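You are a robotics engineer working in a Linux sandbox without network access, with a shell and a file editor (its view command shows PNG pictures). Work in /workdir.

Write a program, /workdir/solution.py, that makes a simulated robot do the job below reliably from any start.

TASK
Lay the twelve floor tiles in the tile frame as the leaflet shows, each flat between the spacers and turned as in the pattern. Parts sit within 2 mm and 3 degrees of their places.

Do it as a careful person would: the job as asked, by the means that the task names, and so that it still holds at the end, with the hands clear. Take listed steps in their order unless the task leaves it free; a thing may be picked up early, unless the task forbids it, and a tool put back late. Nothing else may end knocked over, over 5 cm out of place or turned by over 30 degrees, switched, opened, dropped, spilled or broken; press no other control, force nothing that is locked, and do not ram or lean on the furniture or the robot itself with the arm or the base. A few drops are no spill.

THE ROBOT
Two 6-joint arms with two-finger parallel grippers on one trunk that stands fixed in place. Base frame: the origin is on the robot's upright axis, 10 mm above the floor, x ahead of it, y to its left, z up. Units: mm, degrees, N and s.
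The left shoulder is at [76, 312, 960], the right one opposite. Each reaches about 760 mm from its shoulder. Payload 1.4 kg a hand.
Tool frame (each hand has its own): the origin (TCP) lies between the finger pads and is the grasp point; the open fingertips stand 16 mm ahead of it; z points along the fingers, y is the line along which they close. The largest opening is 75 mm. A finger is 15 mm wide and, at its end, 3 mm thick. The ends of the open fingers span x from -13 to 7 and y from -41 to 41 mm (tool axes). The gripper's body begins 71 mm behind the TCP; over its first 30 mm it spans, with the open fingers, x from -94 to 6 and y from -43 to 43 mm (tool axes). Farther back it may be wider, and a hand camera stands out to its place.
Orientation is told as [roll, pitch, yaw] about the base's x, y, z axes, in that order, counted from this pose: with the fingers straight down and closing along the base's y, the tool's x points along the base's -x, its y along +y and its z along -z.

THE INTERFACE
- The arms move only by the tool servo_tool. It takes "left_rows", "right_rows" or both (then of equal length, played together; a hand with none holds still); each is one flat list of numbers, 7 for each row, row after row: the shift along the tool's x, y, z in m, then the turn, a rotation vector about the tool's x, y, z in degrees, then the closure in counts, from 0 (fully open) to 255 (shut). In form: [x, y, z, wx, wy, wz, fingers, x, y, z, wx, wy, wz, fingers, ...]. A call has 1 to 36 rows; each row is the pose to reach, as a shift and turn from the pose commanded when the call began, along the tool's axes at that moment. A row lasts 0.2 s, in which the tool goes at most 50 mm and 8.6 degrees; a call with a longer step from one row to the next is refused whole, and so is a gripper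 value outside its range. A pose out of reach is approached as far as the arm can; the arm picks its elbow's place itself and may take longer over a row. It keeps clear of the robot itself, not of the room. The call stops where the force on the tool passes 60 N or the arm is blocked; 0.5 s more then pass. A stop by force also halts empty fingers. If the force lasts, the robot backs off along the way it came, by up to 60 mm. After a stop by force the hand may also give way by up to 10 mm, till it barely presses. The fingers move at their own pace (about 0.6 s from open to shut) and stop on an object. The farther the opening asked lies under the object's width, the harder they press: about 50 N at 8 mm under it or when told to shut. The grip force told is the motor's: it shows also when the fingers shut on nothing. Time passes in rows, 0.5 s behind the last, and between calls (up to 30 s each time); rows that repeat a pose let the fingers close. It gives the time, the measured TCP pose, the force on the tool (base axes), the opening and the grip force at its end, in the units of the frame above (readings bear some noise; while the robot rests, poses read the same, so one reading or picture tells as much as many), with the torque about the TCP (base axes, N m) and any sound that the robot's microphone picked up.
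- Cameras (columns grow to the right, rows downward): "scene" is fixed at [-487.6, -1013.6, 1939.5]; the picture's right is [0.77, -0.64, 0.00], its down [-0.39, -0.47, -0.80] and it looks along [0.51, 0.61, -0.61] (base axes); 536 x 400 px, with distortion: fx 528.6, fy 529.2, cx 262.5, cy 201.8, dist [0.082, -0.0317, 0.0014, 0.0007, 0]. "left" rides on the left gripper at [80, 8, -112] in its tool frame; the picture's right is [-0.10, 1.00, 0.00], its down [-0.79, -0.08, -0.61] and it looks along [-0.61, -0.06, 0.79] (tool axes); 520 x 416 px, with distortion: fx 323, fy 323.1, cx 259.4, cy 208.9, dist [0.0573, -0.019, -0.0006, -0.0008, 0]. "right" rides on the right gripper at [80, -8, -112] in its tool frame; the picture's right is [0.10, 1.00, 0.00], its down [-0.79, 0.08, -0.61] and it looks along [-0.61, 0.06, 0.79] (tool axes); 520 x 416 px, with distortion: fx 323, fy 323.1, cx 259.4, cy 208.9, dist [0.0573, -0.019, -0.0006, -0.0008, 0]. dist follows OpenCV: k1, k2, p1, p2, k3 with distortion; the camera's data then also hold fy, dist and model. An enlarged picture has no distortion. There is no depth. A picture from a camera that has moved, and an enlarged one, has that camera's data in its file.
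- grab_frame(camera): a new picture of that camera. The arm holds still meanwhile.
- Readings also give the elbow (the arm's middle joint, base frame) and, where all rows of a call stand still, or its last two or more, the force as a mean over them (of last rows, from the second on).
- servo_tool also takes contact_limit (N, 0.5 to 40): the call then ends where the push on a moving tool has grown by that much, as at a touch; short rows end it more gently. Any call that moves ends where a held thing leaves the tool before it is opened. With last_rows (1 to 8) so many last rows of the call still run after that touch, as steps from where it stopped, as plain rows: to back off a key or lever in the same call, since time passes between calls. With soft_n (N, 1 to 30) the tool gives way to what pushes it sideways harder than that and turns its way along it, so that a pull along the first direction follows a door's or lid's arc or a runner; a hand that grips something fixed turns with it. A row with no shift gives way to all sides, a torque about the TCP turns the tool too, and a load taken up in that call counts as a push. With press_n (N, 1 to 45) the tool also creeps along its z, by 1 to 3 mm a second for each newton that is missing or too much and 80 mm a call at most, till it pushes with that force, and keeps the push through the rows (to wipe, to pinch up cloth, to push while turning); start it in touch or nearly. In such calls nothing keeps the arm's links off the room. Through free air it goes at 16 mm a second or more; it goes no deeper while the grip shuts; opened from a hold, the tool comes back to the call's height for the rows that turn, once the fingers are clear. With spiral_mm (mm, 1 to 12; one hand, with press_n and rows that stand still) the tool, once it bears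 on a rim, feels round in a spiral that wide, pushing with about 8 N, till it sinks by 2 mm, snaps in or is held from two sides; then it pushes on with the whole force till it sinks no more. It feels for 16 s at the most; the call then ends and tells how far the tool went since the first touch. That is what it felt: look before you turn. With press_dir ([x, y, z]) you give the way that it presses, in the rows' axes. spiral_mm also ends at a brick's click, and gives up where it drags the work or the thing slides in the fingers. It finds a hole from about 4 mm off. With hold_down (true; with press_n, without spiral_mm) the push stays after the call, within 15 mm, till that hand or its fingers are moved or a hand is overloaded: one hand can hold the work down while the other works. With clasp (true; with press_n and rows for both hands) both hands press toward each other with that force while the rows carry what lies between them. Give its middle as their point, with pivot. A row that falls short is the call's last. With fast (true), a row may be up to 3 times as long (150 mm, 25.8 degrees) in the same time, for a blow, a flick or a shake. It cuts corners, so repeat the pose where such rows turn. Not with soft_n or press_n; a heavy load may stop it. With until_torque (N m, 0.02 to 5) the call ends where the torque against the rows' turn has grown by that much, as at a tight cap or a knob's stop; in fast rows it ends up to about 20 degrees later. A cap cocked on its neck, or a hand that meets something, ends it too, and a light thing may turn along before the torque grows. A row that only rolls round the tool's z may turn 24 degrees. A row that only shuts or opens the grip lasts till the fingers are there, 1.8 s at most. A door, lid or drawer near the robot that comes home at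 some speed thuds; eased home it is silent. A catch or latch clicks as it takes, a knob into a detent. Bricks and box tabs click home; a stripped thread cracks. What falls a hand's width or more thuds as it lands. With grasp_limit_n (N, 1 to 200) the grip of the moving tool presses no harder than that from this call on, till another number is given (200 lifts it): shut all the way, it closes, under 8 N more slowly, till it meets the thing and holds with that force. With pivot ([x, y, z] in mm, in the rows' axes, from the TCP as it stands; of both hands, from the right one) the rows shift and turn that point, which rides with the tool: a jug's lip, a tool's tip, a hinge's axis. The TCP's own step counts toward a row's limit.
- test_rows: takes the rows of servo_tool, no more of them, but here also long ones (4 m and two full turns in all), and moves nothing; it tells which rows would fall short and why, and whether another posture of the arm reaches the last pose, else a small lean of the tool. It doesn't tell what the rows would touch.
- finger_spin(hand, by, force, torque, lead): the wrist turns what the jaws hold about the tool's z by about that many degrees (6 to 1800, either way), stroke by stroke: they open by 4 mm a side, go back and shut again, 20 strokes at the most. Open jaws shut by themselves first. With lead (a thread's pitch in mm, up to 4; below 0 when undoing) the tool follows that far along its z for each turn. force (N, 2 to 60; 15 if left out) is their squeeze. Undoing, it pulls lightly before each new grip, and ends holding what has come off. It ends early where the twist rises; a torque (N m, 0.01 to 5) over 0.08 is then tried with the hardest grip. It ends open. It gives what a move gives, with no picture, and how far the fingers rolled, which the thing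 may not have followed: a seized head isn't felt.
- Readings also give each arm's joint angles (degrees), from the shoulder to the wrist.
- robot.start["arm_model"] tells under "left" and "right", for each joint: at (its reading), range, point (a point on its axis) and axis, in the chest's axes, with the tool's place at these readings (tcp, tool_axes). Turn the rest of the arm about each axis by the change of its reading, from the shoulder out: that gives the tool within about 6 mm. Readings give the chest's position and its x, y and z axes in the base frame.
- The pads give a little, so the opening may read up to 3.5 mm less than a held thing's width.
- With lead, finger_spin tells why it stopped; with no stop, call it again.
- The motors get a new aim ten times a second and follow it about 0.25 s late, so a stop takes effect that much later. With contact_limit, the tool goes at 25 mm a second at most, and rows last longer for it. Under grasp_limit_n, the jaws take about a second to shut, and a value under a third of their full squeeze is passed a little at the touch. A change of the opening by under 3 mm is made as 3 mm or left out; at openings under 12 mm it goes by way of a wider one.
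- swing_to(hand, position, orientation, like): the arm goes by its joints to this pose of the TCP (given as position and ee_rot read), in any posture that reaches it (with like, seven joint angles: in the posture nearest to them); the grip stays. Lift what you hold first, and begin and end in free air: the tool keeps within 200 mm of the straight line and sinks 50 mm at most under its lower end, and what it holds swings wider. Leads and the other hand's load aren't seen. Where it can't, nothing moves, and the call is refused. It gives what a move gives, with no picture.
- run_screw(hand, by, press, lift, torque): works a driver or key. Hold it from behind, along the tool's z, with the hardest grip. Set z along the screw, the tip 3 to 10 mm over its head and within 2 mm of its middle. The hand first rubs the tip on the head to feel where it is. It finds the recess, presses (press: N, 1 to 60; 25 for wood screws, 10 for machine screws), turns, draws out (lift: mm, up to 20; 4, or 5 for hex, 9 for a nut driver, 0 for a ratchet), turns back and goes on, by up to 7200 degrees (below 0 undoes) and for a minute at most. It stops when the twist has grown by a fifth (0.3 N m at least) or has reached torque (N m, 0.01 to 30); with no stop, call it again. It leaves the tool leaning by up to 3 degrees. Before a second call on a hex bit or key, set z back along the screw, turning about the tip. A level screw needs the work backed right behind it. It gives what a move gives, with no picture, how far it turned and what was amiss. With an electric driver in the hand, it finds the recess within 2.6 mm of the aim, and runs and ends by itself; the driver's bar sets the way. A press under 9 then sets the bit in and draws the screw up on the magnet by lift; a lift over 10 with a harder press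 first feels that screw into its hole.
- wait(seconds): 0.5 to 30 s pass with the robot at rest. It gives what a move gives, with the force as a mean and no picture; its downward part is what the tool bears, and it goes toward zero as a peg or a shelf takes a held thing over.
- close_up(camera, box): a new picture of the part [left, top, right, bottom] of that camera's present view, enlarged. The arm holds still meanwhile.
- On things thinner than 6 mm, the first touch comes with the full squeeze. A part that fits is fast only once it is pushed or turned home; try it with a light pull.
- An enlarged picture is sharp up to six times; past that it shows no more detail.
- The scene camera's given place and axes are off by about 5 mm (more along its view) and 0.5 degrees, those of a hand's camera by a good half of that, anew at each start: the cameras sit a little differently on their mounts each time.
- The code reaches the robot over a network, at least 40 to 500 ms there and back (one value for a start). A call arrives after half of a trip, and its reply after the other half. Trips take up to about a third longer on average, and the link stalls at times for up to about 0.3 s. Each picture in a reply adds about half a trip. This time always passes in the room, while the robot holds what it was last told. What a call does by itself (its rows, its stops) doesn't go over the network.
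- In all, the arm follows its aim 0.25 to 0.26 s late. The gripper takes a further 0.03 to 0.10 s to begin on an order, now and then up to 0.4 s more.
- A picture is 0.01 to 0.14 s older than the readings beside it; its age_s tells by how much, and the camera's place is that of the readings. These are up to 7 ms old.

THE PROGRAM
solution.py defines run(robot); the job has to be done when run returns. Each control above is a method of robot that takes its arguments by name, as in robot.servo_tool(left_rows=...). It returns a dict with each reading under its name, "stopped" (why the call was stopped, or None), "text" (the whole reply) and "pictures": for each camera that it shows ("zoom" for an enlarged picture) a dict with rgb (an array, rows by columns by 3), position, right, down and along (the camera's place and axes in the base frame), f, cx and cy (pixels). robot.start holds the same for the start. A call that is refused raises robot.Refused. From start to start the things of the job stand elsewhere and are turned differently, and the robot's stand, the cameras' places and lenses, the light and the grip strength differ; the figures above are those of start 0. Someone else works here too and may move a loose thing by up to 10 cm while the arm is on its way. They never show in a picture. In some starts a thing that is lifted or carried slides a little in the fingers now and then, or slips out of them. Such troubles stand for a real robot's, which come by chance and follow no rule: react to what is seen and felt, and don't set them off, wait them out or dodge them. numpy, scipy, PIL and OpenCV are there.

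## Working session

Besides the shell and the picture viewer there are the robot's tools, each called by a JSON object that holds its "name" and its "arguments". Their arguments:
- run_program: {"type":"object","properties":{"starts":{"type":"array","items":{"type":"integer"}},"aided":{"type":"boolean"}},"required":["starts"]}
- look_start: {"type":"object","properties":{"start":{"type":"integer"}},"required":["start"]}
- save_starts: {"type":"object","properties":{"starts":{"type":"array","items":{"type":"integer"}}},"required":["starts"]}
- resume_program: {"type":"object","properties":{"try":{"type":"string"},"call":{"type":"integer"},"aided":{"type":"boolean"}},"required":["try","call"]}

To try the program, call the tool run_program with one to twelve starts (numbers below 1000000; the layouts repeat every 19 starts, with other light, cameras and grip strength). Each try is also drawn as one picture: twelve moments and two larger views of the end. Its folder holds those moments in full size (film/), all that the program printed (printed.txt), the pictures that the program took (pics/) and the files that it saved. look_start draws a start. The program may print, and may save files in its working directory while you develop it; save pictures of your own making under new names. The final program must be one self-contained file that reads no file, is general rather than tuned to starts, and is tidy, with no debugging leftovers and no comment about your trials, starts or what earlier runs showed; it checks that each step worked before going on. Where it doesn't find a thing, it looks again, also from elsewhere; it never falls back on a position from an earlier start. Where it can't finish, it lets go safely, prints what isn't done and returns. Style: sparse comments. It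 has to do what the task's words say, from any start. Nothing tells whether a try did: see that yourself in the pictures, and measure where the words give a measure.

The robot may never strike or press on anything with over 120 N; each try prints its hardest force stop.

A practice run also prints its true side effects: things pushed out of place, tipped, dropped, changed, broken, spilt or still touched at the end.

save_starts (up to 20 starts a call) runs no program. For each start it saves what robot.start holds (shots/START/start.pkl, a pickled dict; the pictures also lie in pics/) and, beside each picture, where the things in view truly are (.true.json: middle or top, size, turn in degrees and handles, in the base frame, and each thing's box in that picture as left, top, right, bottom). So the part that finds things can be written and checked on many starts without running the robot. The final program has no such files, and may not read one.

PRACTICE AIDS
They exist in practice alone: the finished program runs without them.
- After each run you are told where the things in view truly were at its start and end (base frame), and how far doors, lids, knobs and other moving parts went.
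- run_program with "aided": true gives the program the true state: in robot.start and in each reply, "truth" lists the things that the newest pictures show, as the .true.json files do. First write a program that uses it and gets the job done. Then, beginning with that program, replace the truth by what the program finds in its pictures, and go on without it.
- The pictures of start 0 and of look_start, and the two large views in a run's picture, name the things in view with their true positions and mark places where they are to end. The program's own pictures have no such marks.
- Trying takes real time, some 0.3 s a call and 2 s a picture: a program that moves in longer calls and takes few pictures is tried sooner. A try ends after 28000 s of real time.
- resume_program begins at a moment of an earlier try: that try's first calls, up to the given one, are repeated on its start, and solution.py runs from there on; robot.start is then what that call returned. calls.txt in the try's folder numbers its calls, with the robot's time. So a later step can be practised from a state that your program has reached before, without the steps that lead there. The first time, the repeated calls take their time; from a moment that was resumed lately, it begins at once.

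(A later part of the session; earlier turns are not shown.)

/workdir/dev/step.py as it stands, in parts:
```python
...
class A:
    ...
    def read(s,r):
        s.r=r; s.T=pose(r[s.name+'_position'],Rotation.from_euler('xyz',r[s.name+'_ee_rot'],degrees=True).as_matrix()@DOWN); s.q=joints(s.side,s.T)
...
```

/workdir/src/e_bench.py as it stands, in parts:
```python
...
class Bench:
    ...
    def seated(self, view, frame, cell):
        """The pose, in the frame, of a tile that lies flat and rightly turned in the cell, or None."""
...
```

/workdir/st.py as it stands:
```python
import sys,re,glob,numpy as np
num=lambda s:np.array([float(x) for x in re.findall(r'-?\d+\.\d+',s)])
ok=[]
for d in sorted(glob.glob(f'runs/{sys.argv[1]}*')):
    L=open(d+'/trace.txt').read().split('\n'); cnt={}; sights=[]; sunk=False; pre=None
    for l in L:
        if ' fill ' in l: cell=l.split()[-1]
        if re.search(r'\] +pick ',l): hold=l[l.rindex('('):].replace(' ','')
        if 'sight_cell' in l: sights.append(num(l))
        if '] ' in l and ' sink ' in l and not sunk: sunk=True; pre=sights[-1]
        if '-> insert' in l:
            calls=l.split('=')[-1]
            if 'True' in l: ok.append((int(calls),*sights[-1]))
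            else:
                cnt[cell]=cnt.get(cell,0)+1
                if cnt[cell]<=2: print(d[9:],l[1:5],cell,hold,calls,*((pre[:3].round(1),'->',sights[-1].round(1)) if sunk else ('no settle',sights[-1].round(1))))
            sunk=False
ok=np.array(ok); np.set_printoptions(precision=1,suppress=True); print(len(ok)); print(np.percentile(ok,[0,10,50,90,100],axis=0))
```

{"name": "run_program", "arguments": {"starts": [20,21,24,26,27,28,29,31,33,34,35,37]}}

```text
start 20: the program ran to its end; ended at 1537 s after 823 calls; force stops 0; side effects: none; picture: runs/021_start20/film.png
truly, at the start (base frame, mm): tile frame middle [489.0, 54.0, 756.0], turned 172.0 degrees; red corner tile middle [578.0, -144.0, 766.0], turned -89.0 degrees; blue border tile middle [427.0, 400.0, 766.0], turned 104.0 degrees; blue border tile middle [575.0, -245.0, 766.0], turned -178.0 degrees; red corner tile middle [409.0, 486.0, 766.0], turned 2.0 degrees; blue border tile middle [419.0, 322.0, 766.0], turned -86.0 degrees; yellow centre tile middle [587.0, -331.0, 766.0], turned -125.0 degrees; yellow centre tile middle [496.0, 409.0, 766.0], turned 3.0 degrees; blue border tile middle [493.0, -162.0, 766.0], turned 92.0 degrees; red corner tile middle [492.0, -326.0, 766.0], turned -91.0 degrees; blue border tile middle [488.0, 508.0, 766.0], turned -61.0 degrees; blue border tile middle [493.0, -244.0, 766.0], turned -2.0 degrees; red corner tile middle [501.0, 327.0, 766.0], turned 3.0 degrees; first tile board middle [455.0, 406.0, 752.0], turned -87.0 degrees; second tile board middle [534.0, -244.0, 752.0], turned -90.0 degrees
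truly, at the end (base frame, mm): tile frame middle [489.0, 54.0, 756.0], turned 172.0 degrees; red corner tile middle [403.0, 12.0, 769.0], turned 82.0 degrees; blue border tile middle [569.0, 45.0, 769.0], turned -98.0 degrees; blue border tile middle [509.0, -2.0, 769.0], turned 172.0 degrees; red corner tile middle [576.0, 97.0, 769.0], turned -98.0 degrees; blue border tile middle [523.0, 103.0, 769.0], turned -7.0 degrees; yellow centre tile middle [463.0, 59.0, 769.0], turned -8.0 degrees; yellow centre tile middle [517.0, 52.0, 769.0], turned 172.0 degrees; blue border tile middle [457.0, 5.0, 769.0], turned 173.0 degrees; red corner tile middle [561.0, -9.0, 769.0], turned 172.0 degrees; blue border tile middle [471.0, 111.0, 769.0], turned -8.0 degrees; blue border tile middle [410.0, 66.0, 769.0], turned 82.0 degrees; red corner tile middle [417.0, 118.0, 769.0], turned -8.0 degrees; first tile board middle [455.0, 406.0, 752.0], turned -87.0 degrees; second tile board middle [534.0, -244.0, 752.0], turned -90.0 degrees
All twelve tiles are laid.

start 21: the program ran to its end; ended at 1737 s after 864 calls; force stops 0; side effects: none; picture: runs/021_start21/film.png
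truly, at the start (base frame, mm): tile frame middle [505.0, 116.0, 753.0], turned -88.0 degrees; red corner tile middle [481.0, -178.0, 763.0], turned -9.0 degrees; blue border tile middle [459.0, 436.0, 763.0], turned -98.0 degrees; blue border tile middle [471.0, -260.0, 763.0], turned 175.0 degrees; red corner tile middle [471.0, 518.0, 763.0], turned -9.0 degrees; blue border tile middle [462.0, 338.0, 763.0], turned -6.0 degrees; yellow centre tile middle [482.0, -334.0, 763.0], turned 157.0 degrees; yellow centre tile middle [540.0, 424.0, 763.0], turned -8.0 degrees; blue border tile middle [399.0, -169.0, 763.0], turned 85.0 degrees; red corner tile middle [381.0, -332.0, 763.0], turned -98.0 degrees; blue border tile middle [552.0, 506.0, 763.0], turned 173.0 degrees; blue border tile middle [390.0, -251.0, 763.0], turned -9.0 degrees; red corner tile middle [528.0, 343.0, 763.0], turned -8.0 degrees; second tile board middle [431.0, -255.0, 749.0], turned -97.0 degrees; first tile board middle [500.0, 430.0, 749.0], turned -98.0 degrees
truly, at the end (base frame, mm): tile frame middle [505.0, 116.0, 753.0], turned -88.0 degrees; red corner tile middle [449.0, 194.0, 766.0], turned 2.0 degrees; blue border tile middle [559.0, 90.0, 766.0], turned -88.0 degrees; blue border tile middle [451.0, 140.0, 766.0], turned 91.0 degrees; red corner tile middle [556.0, 197.0, 766.0], turned -88.0 degrees; blue border tile middle [558.0, 145.0, 766.0], turned -88.0 degrees; yellow centre tile middle [504.0, 142.0, 766.0], turned -89.0 degrees; yellow centre tile middle [507.0, 90.0, 766.0], turned 92.0 degrees; blue border tile middle [503.0, 196.0, 766.0], turned 2.0 degrees; red corner tile middle [560.0, 37.0, 766.0], turned -178.0 degrees; blue border tile middle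 [508.0, 36.0, 766.0], turned -178.0 degrees; blue border tile middle [452.0, 87.0, 766.0], turned 92.0 degrees; red corner tile middle [455.0, 34.0, 766.0], turned 92.0 degrees; first tile board middle [500.0, 430.0, 749.0], turned -98.0 degrees; second tile board middle [431.0, -255.0, 749.0], turned -97.0 degrees
Setback: right arm: stopped in row 8 (right hand): the held thing left the tool; the commanded pose is now the measured one.
All twelve tiles are laid.

start 24: the program ran to its end; ended at 1169 s after 655 calls; force stops 0; side effects: none; picture: runs/021_start24/film.png
truly, at the start (base frame, mm): tile frame middle [487.0, 77.0, 742.0], turned -62.0 degrees; red corner tile middle [480.0, -168.0, 752.0], turned 0.0 degrees; blue border tile middle [413.0, 428.0, 752.0], turned 48.0 degrees; blue border tile middle [482.0, -250.0, 752.0], turned -176.0 degrees; red corner tile middle [430.0, 516.0, 752.0], turned -5.0 degrees; blue border tile middle [412.0, 329.0, 752.0], turned -22.0 degrees; yellow centre tile middle [484.0, -332.0, 752.0], turned 0.0 degrees; yellow centre tile middle [506.0, 429.0, 752.0], turned -4.0 degrees; blue border tile middle [382.0, -174.0, 752.0], turned -4.0 degrees; red corner tile middle [402.0, -334.0, 752.0], turned -89.0 degrees; blue border tile middle [494.0, 529.0, 752.0], turned -3.0 degrees; blue border tile middle [400.0, -253.0, 752.0], turned 0.0 degrees; red corner tile middle [501.0, 347.0, 752.0], turned -4.0 degrees; first tile board middle [465.0, 431.0, 738.0], turned -94.0 degrees; second tile board middle [441.0, -251.0, 738.0], turned -88.0 degrees
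truly, at the end (base frame, mm): tile frame middle [487.0, 76.0, 742.0], turned -62.0 degrees; red corner tile middle [402.0, 123.0, 755.0], turned 28.0 degrees; blue border tile middle [546.0, 77.0, 755.0], turned -62.0 degrees; blue border tile middle [525.0, 6.0, 755.0], turned -152.0 degrees; red corner tile middle [572.0, 31.0, 755.0], turned -152.0 degrees; blue border tile middle [521.0, 124.0, 755.0], turned -62.0 degrees; yellow centre tile middle [475.0, 99.0, 755.0], turned -62.0 degrees; yellow centre tile middle [500.0, 53.0, 755.0], turned 118.0 degrees; blue border tile middle [452.0, 27.0, 755.0], turned 118.0 degrees; red corner tile middle [477.0, -20.0, 755.0], turned 118.0 degrees; blue border tile middle [449.0, 147.0, 755.0], turned 28.0 degrees; blue border tile middle [428.0, 74.0, 755.0], turned 118.0 degrees; red corner tile middle [496.0, 172.0, 755.0], turned -62.0 degrees; first tile board middle [465.0, 431.0, 738.0], turned -94.0 degrees; second tile board middle [441.0, -251.0, 738.0], turned -88.0 degrees
Setback: the tile is not between the fingers.
All twelve tiles are laid.

start 26: the program ran to its end; ended at 1239 s after 639 calls; force stops 0; side effects: none; picture: runs/021_start26/film.png
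truly, at the start (base frame, mm): tile frame middle [500.0, 33.0, 751.0], turned 41.0 degrees; red corner tile middle [570.0, -254.0, 760.0], turned -35.0 degrees; blue border tile middle [447.0, 398.0, 760.0], turned -91.0 degrees; blue border tile middle [526.0, -323.0, 760.0], turned 149.0 degrees; red corner tile middle [449.0, 480.0, 760.0], turned -2.0 degrees; blue border tile middle [445.0, 316.0, 760.0], turned -90.0 degrees; yellow centre tile middle [481.0, -392.0, 760.0], turned -35.0 degrees; yellow centre tile middle [529.0, 396.0, 760.0], turned -1.0 degrees; blue border tile middle [501.0, -209.0, 760.0], turned 59.0 degrees; red corner tile middle [416.0, -365.0, 760.0], turned -29.0 degrees; blue border tile middle [531.0, 478.0, 760.0], turned 180.0 degrees; blue border tile middle [457.0, -278.0, 760.0], turned -35.0 degrees; red corner tile middle [539.0, 319.0, 760.0], turned -29.0 degrees; second tile board middle [491.0, -301.0, 746.0], turned -123.0 degrees; first tile board middle [488.0, 397.0, 746.0], turned -91.0 degrees
truly, at the end (base frame, mm): tile frame middle [500.0, 33.0, 751.0], turned 41.0 degrees; red corner tile middle [405.0, 19.0, 763.0], turned 41.0 degrees; blue border tile middle [560.0, 86.0, 763.0], turned -49.0 degrees; blue border tile middle [556.0, 11.0, 763.0], turned -139.0 degrees; red corner tile middle [594.0, 46.0, 763.0], turned -138.0 degrees; blue border tile middle [516.0, -25.0, 763.0], turned -139.0 degrees; yellow centre tile middle [481.0, 15.0, 763.0], turned 41.0 degrees; yellow centre tile middle [519.0, 50.0, 763.0], turned -139.0 degrees; blue border tile middle [439.0, -20.0, 763.0], turned 131.0 degrees; red corner tile middle [475.0, -60.0, 763.0], turned 131.0 degrees; blue border tile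 middle [484.0, 91.0, 763.0], turned 41.0 degrees; blue border tile middle [445.0, 56.0, 763.0], turned 41.0 degrees; red corner tile middle [525.0, 126.0, 763.0], turned -49.0 degrees; first tile board middle [488.0, 397.0, 746.0], turned -91.0 degrees; second tile board middle [491.0, -301.0, 746.0], turned -123.0 degrees
All twelve tiles are laid.

start 27: the program ran to its end; ended at 1960 s after 854 calls; force stops 0; side effects: none; picture: runs/021_start27/film.png
truly, at the start (base frame, mm): tile frame middle [519.0, 44.0, 747.0], turned -95.0 degrees; red corner tile middle [522.0, -182.0, 756.0], turned 3.0 degrees; blue border tile middle [446.0, 398.0, 756.0], turned -89.0 degrees; blue border tile middle [529.0, -264.0, 756.0], turned -173.0 degrees; red corner tile middle [445.0, 480.0, 756.0], turned 0.0 degrees; blue border tile middle [447.0, 316.0, 756.0], turned -88.0 degrees; yellow centre tile middle [535.0, -345.0, 756.0], turned 3.0 degrees; yellow centre tile middle [528.0, 413.0, 756.0], turned 91.0 degrees; blue border tile middle [441.0, -188.0, 756.0], turned 97.0 degrees; red corner tile middle [454.0, -352.0, 756.0], turned -86.0 degrees; blue border tile middle [527.0, 481.0, 756.0], turned -178.0 degrees; blue border tile middle [447.0, -270.0, 756.0], turned 3.0 degrees; red corner tile middle [529.0, 317.0, 756.0], turned 1.0 degrees; first tile board middle [487.0, 399.0, 742.0], turned -89.0 degrees; second tile board middle [488.0, -267.0, 742.0], turned -85.0 degrees
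truly, at the end (base frame, mm): tile frame middle [519.0, 44.0, 747.0], turned -95.0 degrees; red corner tile middle [458.0, -31.0, 759.0], turned 85.0 degrees; blue border tile middle [575.0, 66.0, 759.0], turned -95.0 degrees; blue border tile middle [511.0, -36.0, 759.0], turned 175.0 degrees; red corner tile middle [473.0, 129.0, 759.0], turned -5.0 degrees; blue border tile middle [570.0, 13.0, 759.0], turned -95.0 degrees; yellow centre tile middle [516.0, 18.0, 759.0], turned 85.0 degrees; yellow centre tile middle [521.0, 71.0, 759.0], turned -95.0 degrees; blue border tile middle [463.0, 23.0, 759.0], turned 85.0 degrees; red corner tile middle [564.0, -41.0, 759.0], turned 175.0 degrees; blue border tile middle [526.0, 123.0, 759.0], turned -6.0 degrees; blue border tile middle [468.0, 76.0, 759.0], turned 85.0 degrees; red corner tile middle [579.0, 119.0, 759.0], turned -95.0 degrees; first tile board middle [487.0, 399.0, 742.0], turned -89.0 degrees; second tile board middle [488.0, -267.0, 742.0], turned -85.0 degrees
Setback: left arm: stopped in row 8 (left hand): the held thing left the tool; the commanded pose is now the measured one.
All twelve tiles are laid.

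start 28: the program ran to its end; ended at 1748 s after 951 calls; force stops 0; side effects: none; picture: runs/021_start28/film.png
truly, at the start (base frame, mm): tile frame middle [486.0, 54.0, 754.0], turned -94.0 degrees; red corner tile middle [483.0, -166.0, 763.0], turned -8.0 degrees; blue border tile middle [458.0, 402.0, 763.0], turned -96.0 degrees; blue border tile middle [474.0, -248.0, 763.0], turned 176.0 degrees; red corner tile middle [466.0, 484.0, 763.0], turned -7.0 degrees; blue border tile middle [449.0, 320.0, 763.0], turned -95.0 degrees; yellow centre tile middle [465.0, -329.0, 763.0], turned -8.0 degrees; yellow centre tile middle [539.0, 394.0, 763.0], turned -6.0 degrees; blue border tile middle [402.0, -157.0, 763.0], turned 86.0 degrees; red corner tile middle [384.0, -320.0, 763.0], turned -97.0 degrees; blue border tile middle [558.0, 467.0, 763.0], turned -56.0 degrees; blue border tile middle [393.0, -239.0, 763.0], turned -8.0 degrees; red corner tile middle [530.0, 325.0, 763.0], turned -7.0 degrees; first tile board middle [498.0, 398.0, 749.0], turned -96.0 degrees; second tile board middle [433.0, -243.0, 749.0], turned -96.0 degrees
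truly, at the end (base frame, mm): tile frame middle [487.0, 54.0, 754.0], turned -94.0 degrees; red corner tile middle [427.0, -22.0, 766.0], turned 86.0 degrees; blue border tile middle [542.0, 78.0, 766.0], turned -94.0 degrees; blue border tile middle [481.0, -25.0, 766.0], turned 176.0 degrees; red corner tile middle [439.0, 138.0, 766.0], turned -4.0 degrees; blue border tile middle [493.0, 134.0, 766.0], turned -4.0 degrees; yellow centre tile middle [485.0, 27.0, 766.0], turned 86.0 degrees; yellow centre tile middle [489.0, 81.0, 766.0], turned -94.0 degrees; blue border tile middle [435.0, 84.0, 766.0], turned 86.0 degrees; red corner tile middle [534.0, -29.0, 766.0], turned 176.0 degrees; blue border tile middle [537.0, 25.0, 766.0], turned -94.0 degrees; blue border tile middle [431.0, 32.0, 766.0], turned 86.0 degrees; red corner tile middle [546.0, 130.0, 766.0], turned -94.0 degrees; first tile board middle [498.0, 398.0, 749.0], turned -96.0 degrees; second tile board middle [433.0, -243.0, 749.0], turned -96.0 degrees
Setback: left arm: stopped in row 8 (left hand): the held thing left the tool; the commanded pose is now the measured one.
All twelve tiles are laid.

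start 29: the program ran to its end; ended at 1703 s after 837 calls; force stops 0; side effects: none; picture: runs/021_start29/film.png
truly, at the start (base frame, mm): tile frame middle [509.0, 154.0, 757.0], turned 16.0 degrees; red corner tile middle [550.0, -104.0, 767.0], turned -6.0 degrees; blue border tile middle [471.0, 513.0, 767.0], turned -91.0 degrees; blue border tile middle [545.0, -186.0, 767.0], turned 178.0 degrees; red corner tile middle [459.0, 592.0, 767.0], turned -177.0 degrees; blue border tile middle [469.0, 431.0, 767.0], turned -90.0 degrees; yellow centre tile middle [540.0, -267.0, 767.0], turned -6.0 degrees; yellow centre tile middle [553.0, 511.0, 767.0], turned -1.0 degrees; blue border tile middle [468.0, -99.0, 767.0], turned 88.0 degrees; red corner tile middle [458.0, -262.0, 767.0], turned -95.0 degrees; blue border tile middle [554.0, 593.0, 767.0], turned 180.0 degrees; blue border tile middle [463.0, -181.0, 767.0], turned -6.0 degrees; red corner tile middle [551.0, 429.0, 767.0], turned -1.0 degrees; second tile board middle [504.0, -183.0, 753.0], turned -94.0 degrees; first tile board middle [512.0, 512.0, 753.0], turned -91.0 degrees
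truly, at the end (base frame, mm): tile frame middle [509.0, 153.0, 757.0], turned 16.0 degrees; red corner tile middle [417.0, 183.0, 770.0], turned 16.0 degrees; blue border tile middle [498.0, 95.0, 770.0], turned -164.0 degrees; blue border tile middle [586.0, 176.0, 770.0], turned -74.0 degrees; red corner tile middle [600.0, 124.0, 770.0], turned -164.0 degrees; blue border tile middle [549.0, 110.0, 770.0], turned -164.0 degrees; yellow centre tile middle [483.0, 147.0, 770.0], turned 16.0 degrees; yellow centre tile middle [534.0, 161.0, 770.0], turned -164.0 degrees; blue border tile middle [432.0, 131.0, 770.0], turned 106.0 degrees; red corner tile middle [571.0, 227.0, 770.0], turned -74.0 degrees; blue border tile middle [468.0, 197.0, 770.0], turned 16.0 degrees; blue border tile middle [520.0, 212.0, 770.0], turned 16.0 degrees; red corner tile middle [447.0, 80.0, 770.0], turned 106.0 degrees; first tile board middle [512.0, 512.0, 753.0], turned -91.0 degrees; second tile board middle [504.0, -183.0, 753.0], turned -94.0 degrees
All twelve tiles are laid.

start 31: the program ran to its end; ended at 2054 s after 1094 calls; force stops 0; side effects: none; picture: runs/021_start31/film.png
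truly, at the start (base frame, mm): tile frame middle [521.0, 147.0, 751.0], turned 95.0 degrees; red corner tile middle [477.0, -89.0, 760.0], turned 112.0 degrees; blue border tile middle [432.0, 522.0, 760.0], turned -90.0 degrees; blue border tile middle [483.0, -167.0, 760.0], turned -76.0 degrees; red corner tile middle [432.0, 604.0, 760.0], turned -1.0 degrees; blue border tile middle [433.0, 440.0, 760.0], turned -89.0 degrees; yellow centre tile middle [506.0, -236.0, 760.0], turned 6.0 degrees; yellow centre tile middle [514.0, 522.0, 760.0], turned 0.0 degrees; blue border tile middle [402.0, -84.0, 760.0], turned 100.0 degrees; red corner tile middle [419.0, -263.0, 760.0], turned 8.0 degrees; blue border tile middle [514.0, 604.0, 760.0], turned -179.0 degrees; blue border tile middle [413.0, -165.0, 760.0], turned 6.0 degrees; red corner tile middle [515.0, 440.0, 760.0], turned 0.0 degrees; first tile board middle [473.0, 522.0, 746.0], turned -90.0 degrees; second tile board middle [454.0, -160.0, 746.0], turned -82.0 degrees
truly, at the end (base frame, mm): tile frame middle [521.0, 147.0, 751.0], turned 95.0 degrees; red corner tile middle [580.0, 72.0, 763.0], turned -176.0 degrees; blue border tile middle [572.0, 178.0, 763.0], turned -85.0 degrees; blue border tile middle [465.0, 170.0, 763.0], turned 94.0 degrees; red corner tile middle [461.0, 222.0, 763.0], turned 4.0 degrees; blue border tile middle [575.0, 126.0, 763.0], turned -86.0 degrees; yellow centre tile middle [518.0, 174.0, 763.0], turned -86.0 degrees; yellow centre tile middle [522.0, 121.0, 763.0], turned 95.0 degrees; blue border tile middle [527.0, 67.0, 763.0], turned -176.0 degrees; red corner tile middle [474.0, 63.0, 763.0], turned 94.0 degrees; blue border tile middle [515.0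, 227.0, 763.0], turned 5.0 degrees; blue border tile middle [469.0, 116.0, 763.0], turned 94.0 degrees; red corner tile middle [568.0, 231.0, 763.0], turned -85.0 degrees; first tile board middle [473.0, 522.0, 746.0], turned -90.0 degrees; second tile board middle [454.0, -160.0, 746.0], turned -82.0 degrees
Setback: the tile does not go into its cell.
All twelve tiles are laid.

start 33: the program ran to its end; ended at 1682 s after 785 calls; force stops 0; side effects: none; picture: runs/021_start33/film.png
truly, at the start (base frame, mm): tile frame middle [475.0, 189.0, 752.0], turned 69.0 degrees; red corner tile middle [553.0, -97.0, 761.0], turned -6.0 degrees; blue border tile middle [404.0, 498.0, 761.0], turned -84.0 degrees; blue border tile middle [557.0, -168.0, 761.0], turned 18.0 degrees; red corner tile middle [412.0, 598.0, 761.0], turned -82.0 degrees; blue border tile middle [412.0, 417.0, 761.0], turned -83.0 degrees; yellow centre tile middle [541.0, -261.0, 761.0], turned -6.0 degrees; yellow centre tile middle [485.0, 507.0, 761.0], turned 6.0 degrees; blue border tile middle [472.0, -91.0, 761.0], turned 88.0 degrees; red corner tile middle [466.0, -246.0, 761.0], turned -148.0 degrees; blue border tile middle [477.0, 588.0, 761.0], turned -173.0 degrees; blue border tile middle [466.0, -173.0, 761.0], turned -6.0 degrees; red corner tile middle [494.0, 425.0, 761.0], turned 6.0 degrees; first tile board middle [444.0, 503.0, 747.0], turned -84.0 degrees; second tile board middle [507.0, -176.0, 747.0], turned -94.0 degrees
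truly, at the end (base frame, mm): tile frame middle [475.0, 189.0, 752.0], turned 69.0 degrees; red corner tile middle [396.0, 133.0, 764.0], turned 69.0 degrees; blue border tile middle [515.0, 144.0, 764.0], turned -111.0 degrees; blue border tile middle [416.0, 184.0, 764.0], turned 69.0 degrees; red corner tile middle [497.0, 95.0, 764.0], turned 159.0 degrees; blue border tile middle [534.0, 194.0, 764.0], turned -111.0 degrees; yellow centre tile middle [466.0, 164.0, 764.0], turned 69.0 degrees; yellow centre tile middle [484.0, 213.0, 764.0], turned -111.0 degrees; blue border tile middle [447.0, 114.0, 764.0], turned 159.0 degrees; red corner tile middle [453.0, 283.0, 764.0], turned -21.0 degrees; blue border tile middle [503.0, 264.0, 764.0], turned -21.0 degrees; blue border tile middle [434.0, 232.0, 764.0], turned 69.0 degrees; red corner tile middle [553.0, 243.0, 764.0], turned -111.0 degrees; first tile board middle [444.0, 503.0, 747.0], turned -84.0 degrees; second tile board middle [507.0, -176.0, 747.0], turned -94.0 degrees
All twelve tiles are laid.

start 34: the program ran to its end; ended at 1867 s after 938 calls; force stops 0; side effects: none; picture: runs/021_start34/film.png
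truly, at the start (base frame, mm): tile frame middle [458.0, 132.0, 751.0], turned 175.0 degrees; red corner tile middle [520.0, -128.0, 761.0], turned -13.0 degrees; blue border tile middle [380.0, 504.0, 761.0], turned -89.0 degrees; blue border tile middle [505.0, -208.0, 761.0], turned 171.0 degrees; red corner tile middle [384.0, 574.0, 761.0], turned 85.0 degrees; blue border tile middle [387.0, 405.0, 761.0], turned -125.0 degrees; yellow centre tile middle [501.0, -298.0, 761.0], turned -172.0 degrees; yellow centre tile middle [462.0, 506.0, 761.0], turned 1.0 degrees; blue border tile middle [439.0, -113.0, 761.0], turned 81.0 degrees; red corner tile middle [413.0, -283.0, 761.0], turned 95.0 degrees; blue border tile middle [461.0, 588.0, 761.0], turned -178.0 degrees; blue border tile middle [424.0, -193.0, 761.0], turned -13.0 degrees; red corner tile middle [464.0, 424.0, 761.0], turned 1.0 degrees; first tile board middle [421.0, 505.0, 747.0], turned -89.0 degrees; second tile board middle [465.0, -201.0, 747.0], turned -101.0 degrees
truly, at the end (base frame, mm): tile frame middle [458.0, 132.0, 751.0], turned 175.0 degrees; red corner tile middle [374.0, 85.0, 764.0], turned 85.0 degrees; blue border tile middle [435.0, 186.0, 764.0], turned -5.0 degrees; blue border tile middle [480.0, 76.0, 764.0], turned 176.0 degrees; red corner tile middle [542.0, 178.0, 764.0], turned -95.0 degrees; blue border tile middle [490.0, 182.0, 764.0], turned -5.0 degrees; yellow centre tile middle [433.0, 135.0, 764.0], turned -5.0 degrees; yellow centre tile middle [485.0, 130.0, 764.0], turned 175.0 degrees; blue border tile middle [378.0, 139.0, 764.0], turned 85.0 degrees; red corner tile middle [534.0, 73.0, 764.0], turned 175.0 degrees; blue border tile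 middle [538.0, 126.0, 764.0], turned -95.0 degrees; blue border tile middle [428.0, 80.0, 764.0], turned 175.0 degrees; red corner tile middle [383.0, 191.0, 764.0], turned -5.0 degrees; first tile board middle [421.0, 505.0, 747.0], turned -89.0 degrees; second tile board middle [465.0, -201.0, 747.0], turned -101.0 degrees
All twelve tiles are laid.

start 35: the program ran to its end; ended at 1651 s after 842 calls; force stops 0; side effects: none; picture: runs/021_start35/film.png
truly, at the start (base frame, mm): tile frame middle [472.0, 68.0, 751.0], turned -66.0 degrees; red corner tile middle [463.0, -189.0, 761.0], turned -65.0 degrees; blue border tile middle [425.0, 390.0, 761.0], turned -11.0 degrees; blue border tile middle [443.0, -290.0, 761.0], turned 169.0 degrees; red corner tile middle [444.0, 479.0, 761.0], turned 56.0 degrees; blue border tile middle [427.0, 300.0, 761.0], turned -95.0 degrees; yellow centre tile middle [433.0, -375.0, 761.0], turned -146.0 degrees; yellow centre tile middle [517.0, 373.0, 761.0], turned -6.0 degrees; blue border tile middle [381.0, -192.0, 761.0], turned 79.0 degrees; red corner tile middle [342.0, -375.0, 761.0], turned -164.0 degrees; blue border tile middle [525.0, 455.0, 761.0], turned 175.0 degrees; blue border tile middle [382.0, -262.0, 761.0], turned -114.0 degrees; red corner tile middle [509.0, 292.0, 761.0], turned -6.0 degrees; second tile board middle [403.0, -281.0, 747.0], turned -103.0 degrees; first tile board middle [476.0, 377.0, 747.0], turned -96.0 degrees
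truly, at the end (base frame, mm): tile frame middle [472.0, 68.0, 751.0], turned -66.0 degrees; red corner tile middle [390.0, 119.0, 764.0], turned 24.0 degrees; blue border tile middle [531.0, 65.0, 764.0], turned -66.0 degrees; blue border tile middle [505.0, -5.0, 764.0], turned -156.0 degrees; red corner tile middle [487.0, 162.0, 764.0], turned -66.0 degrees; blue border tile middle [412.0, 70.0, 764.0], turned 114.0 degrees; yellow centre tile middle [462.0, 92.0, 764.0], turned -66.0 degrees; yellow centre tile middle [484.0, 43.0, 764.0], turned 114.0 degrees; blue border tile middle [440.0, 141.0, 764.0], turned 24.0 degrees; red corner tile middle [456.0, -27.0, 764.0], turned 114.0 degrees; blue border tile middle [509.0, 114.0, 764.0], turned -66.0 degrees; blue border tile middle [434.0, 21.0, 764.0], turned 114.0 degrees; red corner tile middle [553.0, 18.0, 764.0], turned -156.0 degrees; first tile board middle [476.0, 377.0, 747.0], turned -96.0 degrees; second tile board middle [403.0, -281.0, 747.0], turned -103.0 degrees
Setback: left arm: stopped in row 8 (left hand): the held thing left the tool; the commanded pose is now the measured one.
Setback: left arm: stopped in row 15 (left hand): the held thing left the tool; the commanded pose is now the measured one.
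Setback: right arm: stopped in row 14 (right hand): the held thing left the tool; the commanded pose is now the measured one.
Setback: the fingers do not get round the tile.
All twelve tiles are laid.

start 37: the program ran to its end; ended at 2137 s after 973 calls; force stops 0; side effects: none; picture: runs/021_start37/film.png
truly, at the start (base frame, mm): tile frame middle [482.0, 135.0, 747.0], turned -114.0 degrees; red corner tile middle [554.0, -160.0, 756.0], turned -17.0 degrees; blue border tile middle [455.0, 444.0, 756.0], turned -91.0 degrees; blue border tile middle [533.0, -239.0, 756.0], turned 167.0 degrees; red corner tile middle [456.0, 526.0, 756.0], turned -2.0 degrees; blue border tile middle [454.0, 362.0, 756.0], turned -90.0 degrees; yellow centre tile middle [512.0, -319.0, 756.0], turned -17.0 degrees; yellow centre tile middle [537.0, 443.0, 756.0], turned -1.0 degrees; blue border tile middle [465.0, -125.0, 756.0], turned 172.0 degrees; red corner tile middle [419.0, -289.0, 756.0], turned -160.0 degrees; blue border tile middle [538.0, 525.0, 756.0], turned -180.0 degrees; blue border tile middle [454.0, -218.0, 756.0], turned -17.0 degrees; red corner tile middle [536.0, 361.0, 756.0], turned -1.0 degrees; first tile board middle [496.0, 443.0, 742.0], turned -91.0 degrees; second tile board middle [494.0, -229.0, 742.0], turned -105.0 degrees
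truly, at the end (base frame, mm): tile frame middle [482.0, 135.0, 747.0], turned -114.0 degrees; red corner tile middle [400.0, 83.0, 759.0], turned 66.0 degrees; blue border tile middle [520.0, 89.0, 759.0], turned -114.0 degrees; blue border tile middle [443.0, 180.0, 759.0], turned 66.0 degrees; red corner tile middle [563.0, 185.0, 759.0], turned -114.0 degrees; blue border tile middle [541.0, 137.0, 759.0], turned -114.0 degrees; yellow centre tile middle [471.0, 110.0, 759.0], turned 66.0 degrees; yellow centre tile middle [492.0, 159.0, 759.0], turned -114.0 degrees; blue border tile middle [450.0, 61.0, 759.0], turned 156.0 degrees; red corner tile middle [465.0, 230.0, 759.0], turned -24.0 degrees; blue border tile middle [514.0, 208.0, 759.0], turned -24.0 degrees; blue border tile middle [422.0, 133.0, 759.0], turned 66.0 degrees; red corner tile middle [499.0, 41.0, 759.0], turned 156.0 degrees; first tile board middle [496.0, 443.0, 742.0], turned -91.0 degrees; second tile board middle [494.0, -229.0, 742.0], turned -105.0 degrees
Setback: left arm: stopped in row 6 (left hand): the held thing left the tool; the commanded pose is now the measured one.
Setback: right arm: stopped in row 10 (right hand): the held thing left the tool; the commanded pose is now the measured one.
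Setback: right arm: stopped in row 8 (right hand): the held thing left the tool; the commanded pose is now the measured one.
Setback: left arm: stopped in row 16 (left hand): the held thing left the tool; the commanded pose is now the measured one.
All twelve tiles are laid.
```

```bash
cd /workdir; cp -r src src_bak3; ls runs/021_start31 runs/021_start31/film | head -40; python3 st.py 021 | cut -c1-150; grep -n '!!' runs/021_*/trace.txt | grep -v "left the tool" | cut -c1-120; grep -c "seated.*False" runs/021_*/trace.txt | tr '\n' ' '
```

```text
runs/021_start31:
calls.txt
film
film.png
log.pkl
pics
printed.txt
solution.py
trace.txt

runs/021_start31/film:
00_0s.png
01_55s.png
02_109s.png
03_185s.png
04_289s.png
05_448s.png
06_728s.png
07_898s.png
08_1105s.png
09_1364s.png
10_1680s.png
11_2054s.png
start27  326 cell00 (R,3,28)4.50 59 no settle [ 1.5 -1.4  8.3 -0.7 -0.9  0.3 -4.4]
start28  205 cell20 (L,2,16)4.50 32 [-2.   0.7 10.2] -> [-2.4  1.   6.2 -0.8  0.1  0.  -5. ]
start28  396 cell31 (L,1,0)8.00 48 no settle [ 2.6  7.4 15.8  0.2 -0.1 -0.  -8.6]
start28  460 cell31 (L,1,0)8.00 57 no settle [ 0.7  4.7 10.7  0.5  0.7  0.  -8.6]
start28  532 cell21 (L,0,8)4.50 14 [ 0.9  2.6 11.8] -> [ 0.2  1.3  7.6  0.1 -0.1 -0.1 -5.9]
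start29  436 cell11 (R,0,38)4.50 35 no settle [ 1.9  0.4  9.5 -0.6 -0.3 -0.1 -5.3]
start31  158 cell00 (L,3,28)8.00 65 [-0.5 -1.4 10.7] -> [-4.  -7.2  6.4 -1.2  0.9  0.4 -9.2]
start31  293 cell20 (L,3,0)8.00 34 [-3.1  0.6 13. ] -> [-5.4  2.1  6.1 -0.1  0.   0.  -8.2]
start31  372 cell20 (L,3,0)8.00 72 no settle [-6.5  1.9 13.3  0.   0.8  0.  -8.2]
start34  575 cell02 (L,0,0)8.00 48 [-0.5 -1.3  7.3] -> [-2.9 -6.6  6.4  0.8 -0.6 -0.2 -8.3]
start34  629 cell02 (L,0,0)8.00 48 [-1.2 -3.7 12.1] -> [-1.  -3.2  6.5  1.6 -0.4 -0.1 -8.3]
start35  300 cell20 (L,2,8)4.50 67 no settle [-0.9  1.5  9.2  2.   0.9 -0.5 -5.1]
143
[[ 8.  -2.9 -1.2 -0.6 -1.2 -1.6 -1.8 -9.5]
 [ 9.2 -0.7 -0.8  0.2 -0.7 -0.7 -0.3 -8.7]
 [19.   0.  -0.1  1.5  0.  -0.2  0.  -5. ]
 [33.   0.6  0.8  2.9  0.5  0.3  0.3 -4. ]
 [65.   0.9  1.1  3.6  0.9  1.7  0.5 -1.8]]
runs/021_start24/trace.txt:80:[ 193]  !! the tile is not between the fingers
runs/021_start31/trace.txt:161:[ 510]  !! the tile does not go into its cell
runs/021_start35/trace.txt:267:[ 740]  !! the fingers do not get round the tile
runs/021_start20/trace.txt:0 runs/021_start21/trace.txt:0 runs/021_start24/trace.txt:1 runs/021_start26/trace.txt:0 runs/021_start27/trace.txt:0 runs/021_start28/trace.txt:0 runs/021_start29/trace.txt:0 runs/021_start31/trace.txt:0 runs/021_start33/trace.txt:0 runs/021_start34/trace.txt:0 runs/021_start35/trace.txt:0 runs/021_start37/trace.txt:0 
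```

View /workdir/runs/021_start27/film.png

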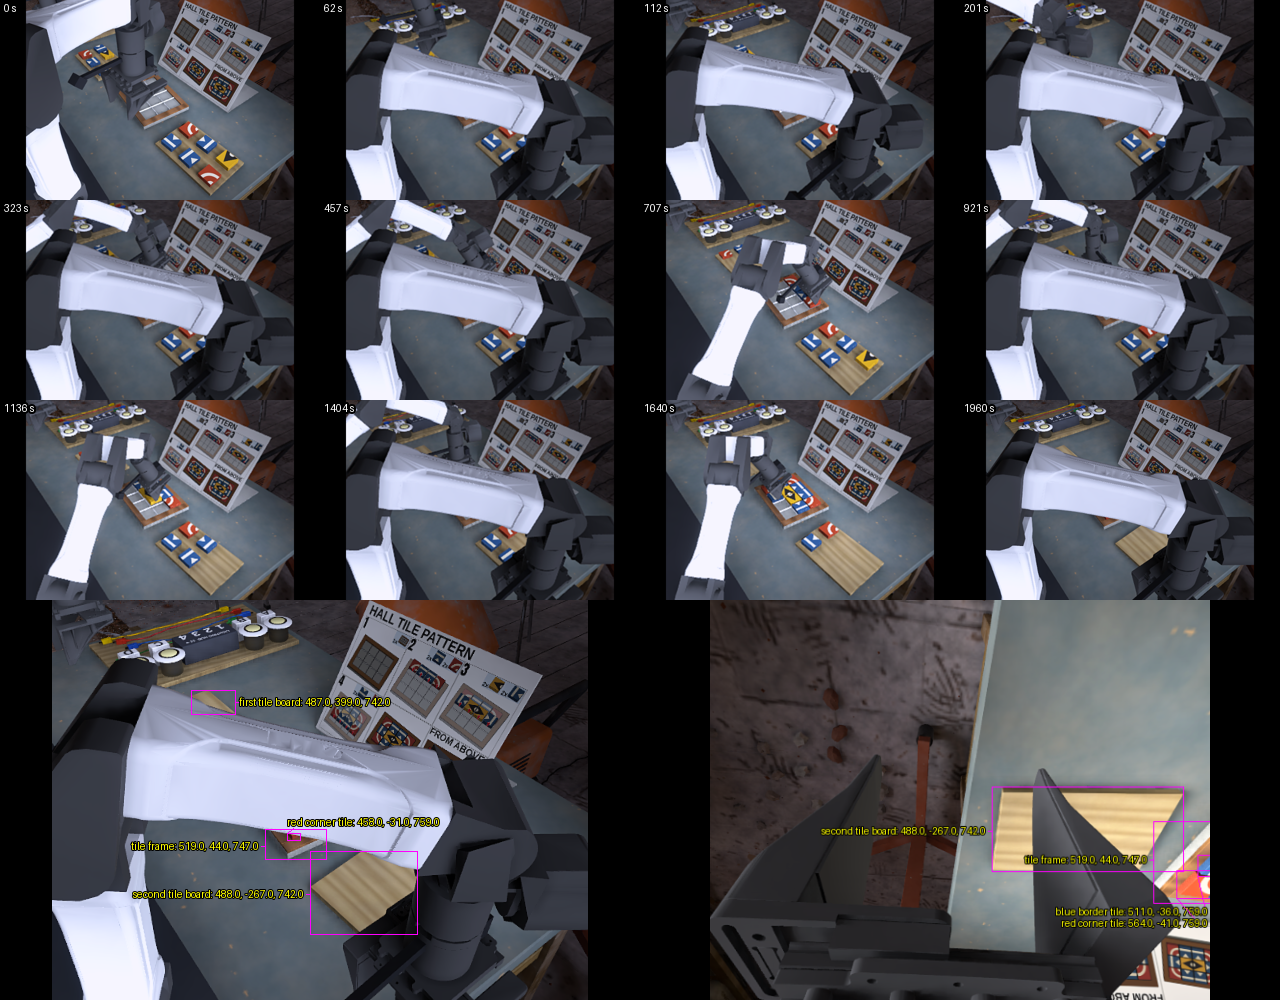

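```bash
cd /workdir && f(){ awk -v a=$2 -v b=$3 '{n=substr($0,2,4)+0} n>=a&&n<=b' runs/$1/trace.txt | tr -s ' ' | cut -c1-130; }; f 021_start31 85 185; echo; f 021_start31 250 335; echo; f 021_start34 520 660
```

```text
[ 85] -> pick True w=48.0 f=50.2 calls=19
[ 89] learn left False [-1.58 -1.14 -1.72 0.09 0.29 -0.20]
[ 89] -> sight_cell off [ 1.52 4.81 25.61 1.36 -0.74 0.08] tips -9.1
[ 92] -> settle calls=2 0.77
[ 95] learn left False [-4.82 3.01 3.65 -0.47 1.33 -0.74]
[ 95] -> sight_cell off [ 3.23 6.96 11.88 1.76 0.17 -0.56] tips -9.0
[ 105] -> settle calls=10 13.87
[ 107] learn left False [ 2.40 -1.48 -2.10 0.33 0.09 0.07]
[ 107] -> sight_cell off [-0.62 -0.12 0.38 -0.05 -0.20 0.27] tips -9.2
[ 117] -> settle calls=10 0.49
[ 119] learn left False [-3.26 2.19 3.31 -0.39 1.13 -0.53]
[ 119] -> sight_cell off [ 2.25 2.80 14.48 0.43 0.52 -0.59] tips -9.0
[ 129] -> settle calls=10 4.98
[ 131] learn left False [-2.30 0.76 2.43 -0.27 0.90 -0.38]
[ 131] -> sight_cell off [-1.38 -3.36 10.58 -0.83 1.48 0.16] tips -9.1
[ 141] -> settle calls=10 3.69
[ 143] -> sight_cell off [-1.96 -2.83 10.36 -0.34 1.60 -0.53] tips -9.1
[ 151] -> settle calls=8 1.12
[ 153] learn left False [-1.41 0.73 2.09 -0.23 1.01 -0.12]
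[ 153] -> sight_cell off [-0.52 -1.42 10.70 0.31 1.33 -0.23] tips -9.2
[ 154] sink 9.2 [ 0.12 0.09 -0.79]
[ 155] sink 11.9 [ 0.09 0.70 -0.10]
[ 156] sink 15.8 [ 0.21 -0.10 -0.20]
[ 158] learn left False [ 4.48 -3.22 -1.45 0.35 -0.62 0.51]
[ 158] -> sight_cell off [-4.02 -7.22 6.45 -1.15 0.94 0.42] tips -9.2
[ 158] -> insert False calls=65
[ 162] learn left False [ 2.60 -1.05 -2.26 0.27 -0.47 0.40]
[ 162] -> sight_cell off [ 1.64 1.04 21.62 0.97 -0.69 -0.23] tips -9.1
[ 163] -> settle calls=0 0.78
[ 166] learn left False [ 2.89 -0.35 -1.99 0.08 -0.46 0.31]
[ 166] -> sight_cell off [ 1.58 1.84 4.66 0.71 -0.02 0.13] tips -9.1
[ 167] -> settle calls=1 0.65
[ 169] learn left False [ 1.39 -0.88 -2.28 0.31 -0.42 0.07]
[ 169] -> sight_cell off [-1.12 -0.88 8.07 -0.01 0.31 -0.39] tips -9.1
[ 177] -> settle calls=8 0.41
[ 179] -> sight_cell off [-0.72 -1.09 9.34 -0.38 0.39 -0.00] tips -9.1
[ 180] sink 7.8 [-1.92 2.48 -8.29]
[ 182] learn left False [ 0.64 -1.86 -1.70 0.22 -0.42 -0.11]
[ 182] -> sight_cell off [ 0.58 0.91 1.21 0.22 -0.06 -0.10] tips -9.1
[ 182] -> insert True calls=18

[ 251] -> pick True w=48.5 f=49.9 calls=13
[ 255] -> sight_cell off [-0.12 -0.81 35.51 -0.59 0.62 -0.09] tips -8.1
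[ 258] -> settle calls=2 0.58
[ 261] -> sight_cell off [ 1.72 -4.88 6.87 -0.62 -0.49 0.32] tips -8.0
[ 271] -> settle calls=10 7.63
[ 273] -> sight_cell off [ 1.84 1.45 9.43 0.07 -0.03 -0.30] tips -8.1
[ 283] -> settle calls=10 5.83
[ 285] -> sight_cell off [-5.80 1.21 14.18 -0.39 0.87 0.01] tips -8.2
[ 286] -> settle calls=1 1.02
[ 288] -> sight_cell off [-3.11 0.59 12.96 -0.56 0.15 0.01] tips -8.2
[ 289] sink 11.5 [-0.60 0.10 -6.64]
[ 290] sink 8.3 [ 1.62 -0.79 -0.23]
[ 291] sink 12.1 [ 1.22 -0.40 -0.32]
[ 293] -> sight_cell off [-5.42 2.13 6.08 -0.09 0.02 0.03] tips -8.2
[ 293] -> insert False calls=34
[ 297] -> sight_cell off [ 4.13 -3.48 22.33 0.24 -1.09 -0.02] tips -8.1
[ 299] -> settle calls=1 0.46
[ 302] -> sight_cell off [-1.62 -3.38 10.47 0.14 0.06 0.25] tips -8.2
[ 312] -> settle calls=10 5.19
[ 314] -> sight_cell off [-4.50 2.72 11.73 0.17 -0.47 -0.17] tips -8.2
[ 324] -> settle calls=10 3.69
[ 326] -> sight_cell off [-3.42 -0.19 10.60 -0.58 -0.18 -0.13] tips -8.2

[ 520] -> pick True w=48.1 f=58.6 calls=18
[ 524] -> sight_cell off [ 2.20 -1.44 30.23 0.05 -1.47 -0.38] tips -8.3
[ 526] -> settle calls=1 0.57
[ 529] -> sight_cell off [-1.83 0.16 11.37 0.63 0.05 0.36] tips -8.3
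[ 535] -> settle calls=6 0.37
[ 537] -> sight_cell off [-1.31 -1.75 9.25 0.32 -0.09 -0.19] tips -8.3
[ 544] -> settle calls=7 1.20
[ 546] -> sight_cell off [-1.18 -2.81 10.40 0.22 -0.47 -0.46] tips -8.4
[ 556] -> settle calls=10 6.84
[ 558] -> sight_cell off [-2.31 -5.61 14.90 -0.38 -0.23 -0.15] tips -8.4
[ 568] -> settle calls=10 2.24
[ 570] -> sight_cell off [-0.48 -1.26 7.31 1.70 -0.90 -0.05] tips -8.3
[ 571] sink 5.8 [ 3.29 -0.61 1.67]
[ 572] sink 11.0 [ 0.00 -0.00 -2.99]
[ 573] sink 12.0 [ 2.20 -1.50 -0.33]
[ 575] -> sight_cell off [-2.93 -6.58 6.43 0.79 -0.55 -0.16] tips -8.3
[ 575] -> insert False calls=48
[ 579] -> sight_cell off [-1.43 0.56 19.38 0.68 -0.07 -0.09] tips -8.3
[ 580] -> settle calls=0 0.98
[ 583] -> sight_cell off [-1.93 -1.64 14.75 0.01 0.20 0.26] tips -8.3
[ 587] -> settle calls=4 0.86
[ 589] -> sight_cell off [-1.13 -1.30 8.19 0.66 -0.09 -0.10] tips -8.3
[ 598] -> settle calls=9 0.73
[ 600] -> sight_cell off [-0.34 -3.46 10.97 0.21 -0.69 -0.17] tips -8.3
[ 610] -> settle calls=10 1.95
[ 612] -> sight_cell off [-1.25 -4.54 14.40 0.45 -0.52 0.06] tips -8.3
[ 622] -> settle calls=10 2.14
[ 624] -> sight_cell off [-1.16 -3.70 12.13 1.01 -0.48 -0.10] tips -8.3
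[ 625] sink 10.6 [-1.00 1.20 -5.07]
[ 626] sink 9.1 [ 1.00 0.19 -0.60]
[ 627] sink 12.5 [-0.20 -0.20 -0.40]
[ 629] -> sight_cell off [-0.96 -3.25 6.46 1.56 -0.44 -0.06] tips -8.3
[ 629] -> insert False calls=48
[ 633] -> sight_cell off [-1.07 -0.22 20.82 0.31 -0.01 0.11] tips -8.3
[ 637] -> settle calls=3 0.89
[ 640] -> sight_cell off [-1.22 0.30 11.13 0.40 0.02 0.21] tips -8.3
[ 644] -> settle calls=4 0.63
[ 646] -> sight_cell off [-2.02 -2.67 11.50 -0.11 0.05 -0.23] tips -8.4
[ 656] -> settle calls=10 5.51
[ 658] -> sight_cell off [-2.02 -4.69 11.60 -0.29 0.00 0.09] tips -8.3
[ 660] -> settle calls=2 0.69
```

```bash
cd /workdir && sed -n 545,548p runs/021_start34/calls.txt | cut -c1-400; cat > ss.py <<'E'
import sys,re,glob,numpy as np
for d in sorted(glob.glob(f'runs/{sys.argv[1]}*')):
    s=re.findall(r'settle calls=(\d+) ([\d.]+)',open(d+'/trace.txt').read()); c=np.array(s,float)
    print(d[5:],len(c),'calls',int(c[:,0].sum()),'maxed',int((c[:,0]>=10).sum()))
E
python3 ss.py 017; python3 ss.py 021; ls dev; cat runs/020_start6/printed.txt | head -50
```

```text
545 1124.9 s close_up
546 1125.2 s close_up
547 1127.9 s servo_tool
548 1130.4 s servo_tool
017_start0 151 calls 876 maxed 68
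017_start11 66 calls 121 maxed 1
017_start13 84 calls 245 maxed 1
017_start3 67 calls 159 maxed 5
017_start4 242 calls 713 maxed 14
017_start6 304 calls 2237 maxed 191
021_start20 74 calls 257 maxed 11
021_start21 78 calls 185 maxed 4
021_start24 62 calls 134 maxed 3
021_start26 58 calls 131 maxed 1
021_start27 75 calls 301 maxed 13
021_start28 87 calls 322 maxed 12
021_start29 79 calls 202 maxed 4
021_start31 95 calls 407 maxed 20
021_start33 72 calls 194 maxed 2
021_start34 85 calls 274 maxed 10
021_start35 73 calls 240 maxed 13
021_start37 87 calls 291 maxed 13
band.py
collect.py
common.py
prec.py
ripple.py
selfc.py
step.py
survey.py
trace.py
time_s: 588.9
left_position: [609.0, 7.8, 800.0]
left_ee_rot: [-4.9, -42.6, 6.0]
left_force: [3.5, -2.8, -3.1]
left_moment: [-0.03, 0.05, -0.06]
left_width: 48.4
left_gripper_force: 50.1
left_joint angles: [31.4, 64.6, 0.0, 53.7, 23.0, 110.0, 28.5]
left_elbow: [280.9, 165.1, 1073.1]
right_position: [266.7, -475.0, 969.4]
right_ee_rot: [-0.9, -1.5, 1.6]
right_force: [2.9, -1.0, 0.0]
right_moment: [-0.01, 0.04, 0.01]
right_width: 74.9
right_gripper_force: 0.0
right_joint angles: [-34.8, 5.6, 0.0, 100.9, 71.8, 89.8, -36.5]
right_elbow: [97.9, -326.2, 1223.0]
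left joints allow a turn about the tool's z of: [150.0, -90.0]
chest position: [0.1, -0.1, 959.9]
chest axes: [[1.0, 0.0, 0.0], [0.0, 1.0,
1.2 [ 0.04  0.02 -0.19  0.17 -0.02 -0.03] [2.5, -2.0, -5.0]
1.6 [ 0.05 -0.00 -0.23  0.22 -0.03 -0.04] [1.4, -1.4, -4.5]
2.0 [ 0.05 -0.14 -0.04  0.05 -0.01 -0.02] [3.5, -1.8, -5.2]
2.4 [ 0.04 -0.77 -0.18  0.18 -0.02 -0.05] [5.8, -4.0, -4.5]
2.8 [ 0.02 -0.75 -0.24  0.36 -0.03 -0.06] [0.5, 0.5, -5.0]
3.2 [ 0.01 -1.34  0.06  0.16  0.01 -0.04] [4.1, -1.9, -5.5]
sync
1.2 [-0.07 -0.03 -0.08  0.51  0.04  0.07] [3.6, -1.7, -2.1]
1.6 [-0.05 -0.17  0.18  0.40  0.06 -0.01] [-0.5, 0.7, -3.3]
2.0 [ 0.03 -0.12 -0.04  0.67  0.02  0.04] [0.9, 0.1, -3.3]
2.4 [-0.05 -0.22  0.12  0.60  0.00  0.02] [6.9, -4.0, -3.1]
2.8 [ 0.01 -0.26  0.12  0.56  0.08  0.02] [9.8, -7.0, -4.1]
3.2 [ 0.04 -0.26 -0.16  0.81  0.04  0.06] [8.5, -6.0, -4.1]
3.6 [-0.06 -0.97 -0.01  0.67  0.13  0.05] [9.2, -6.9, -3.7]
sync
```

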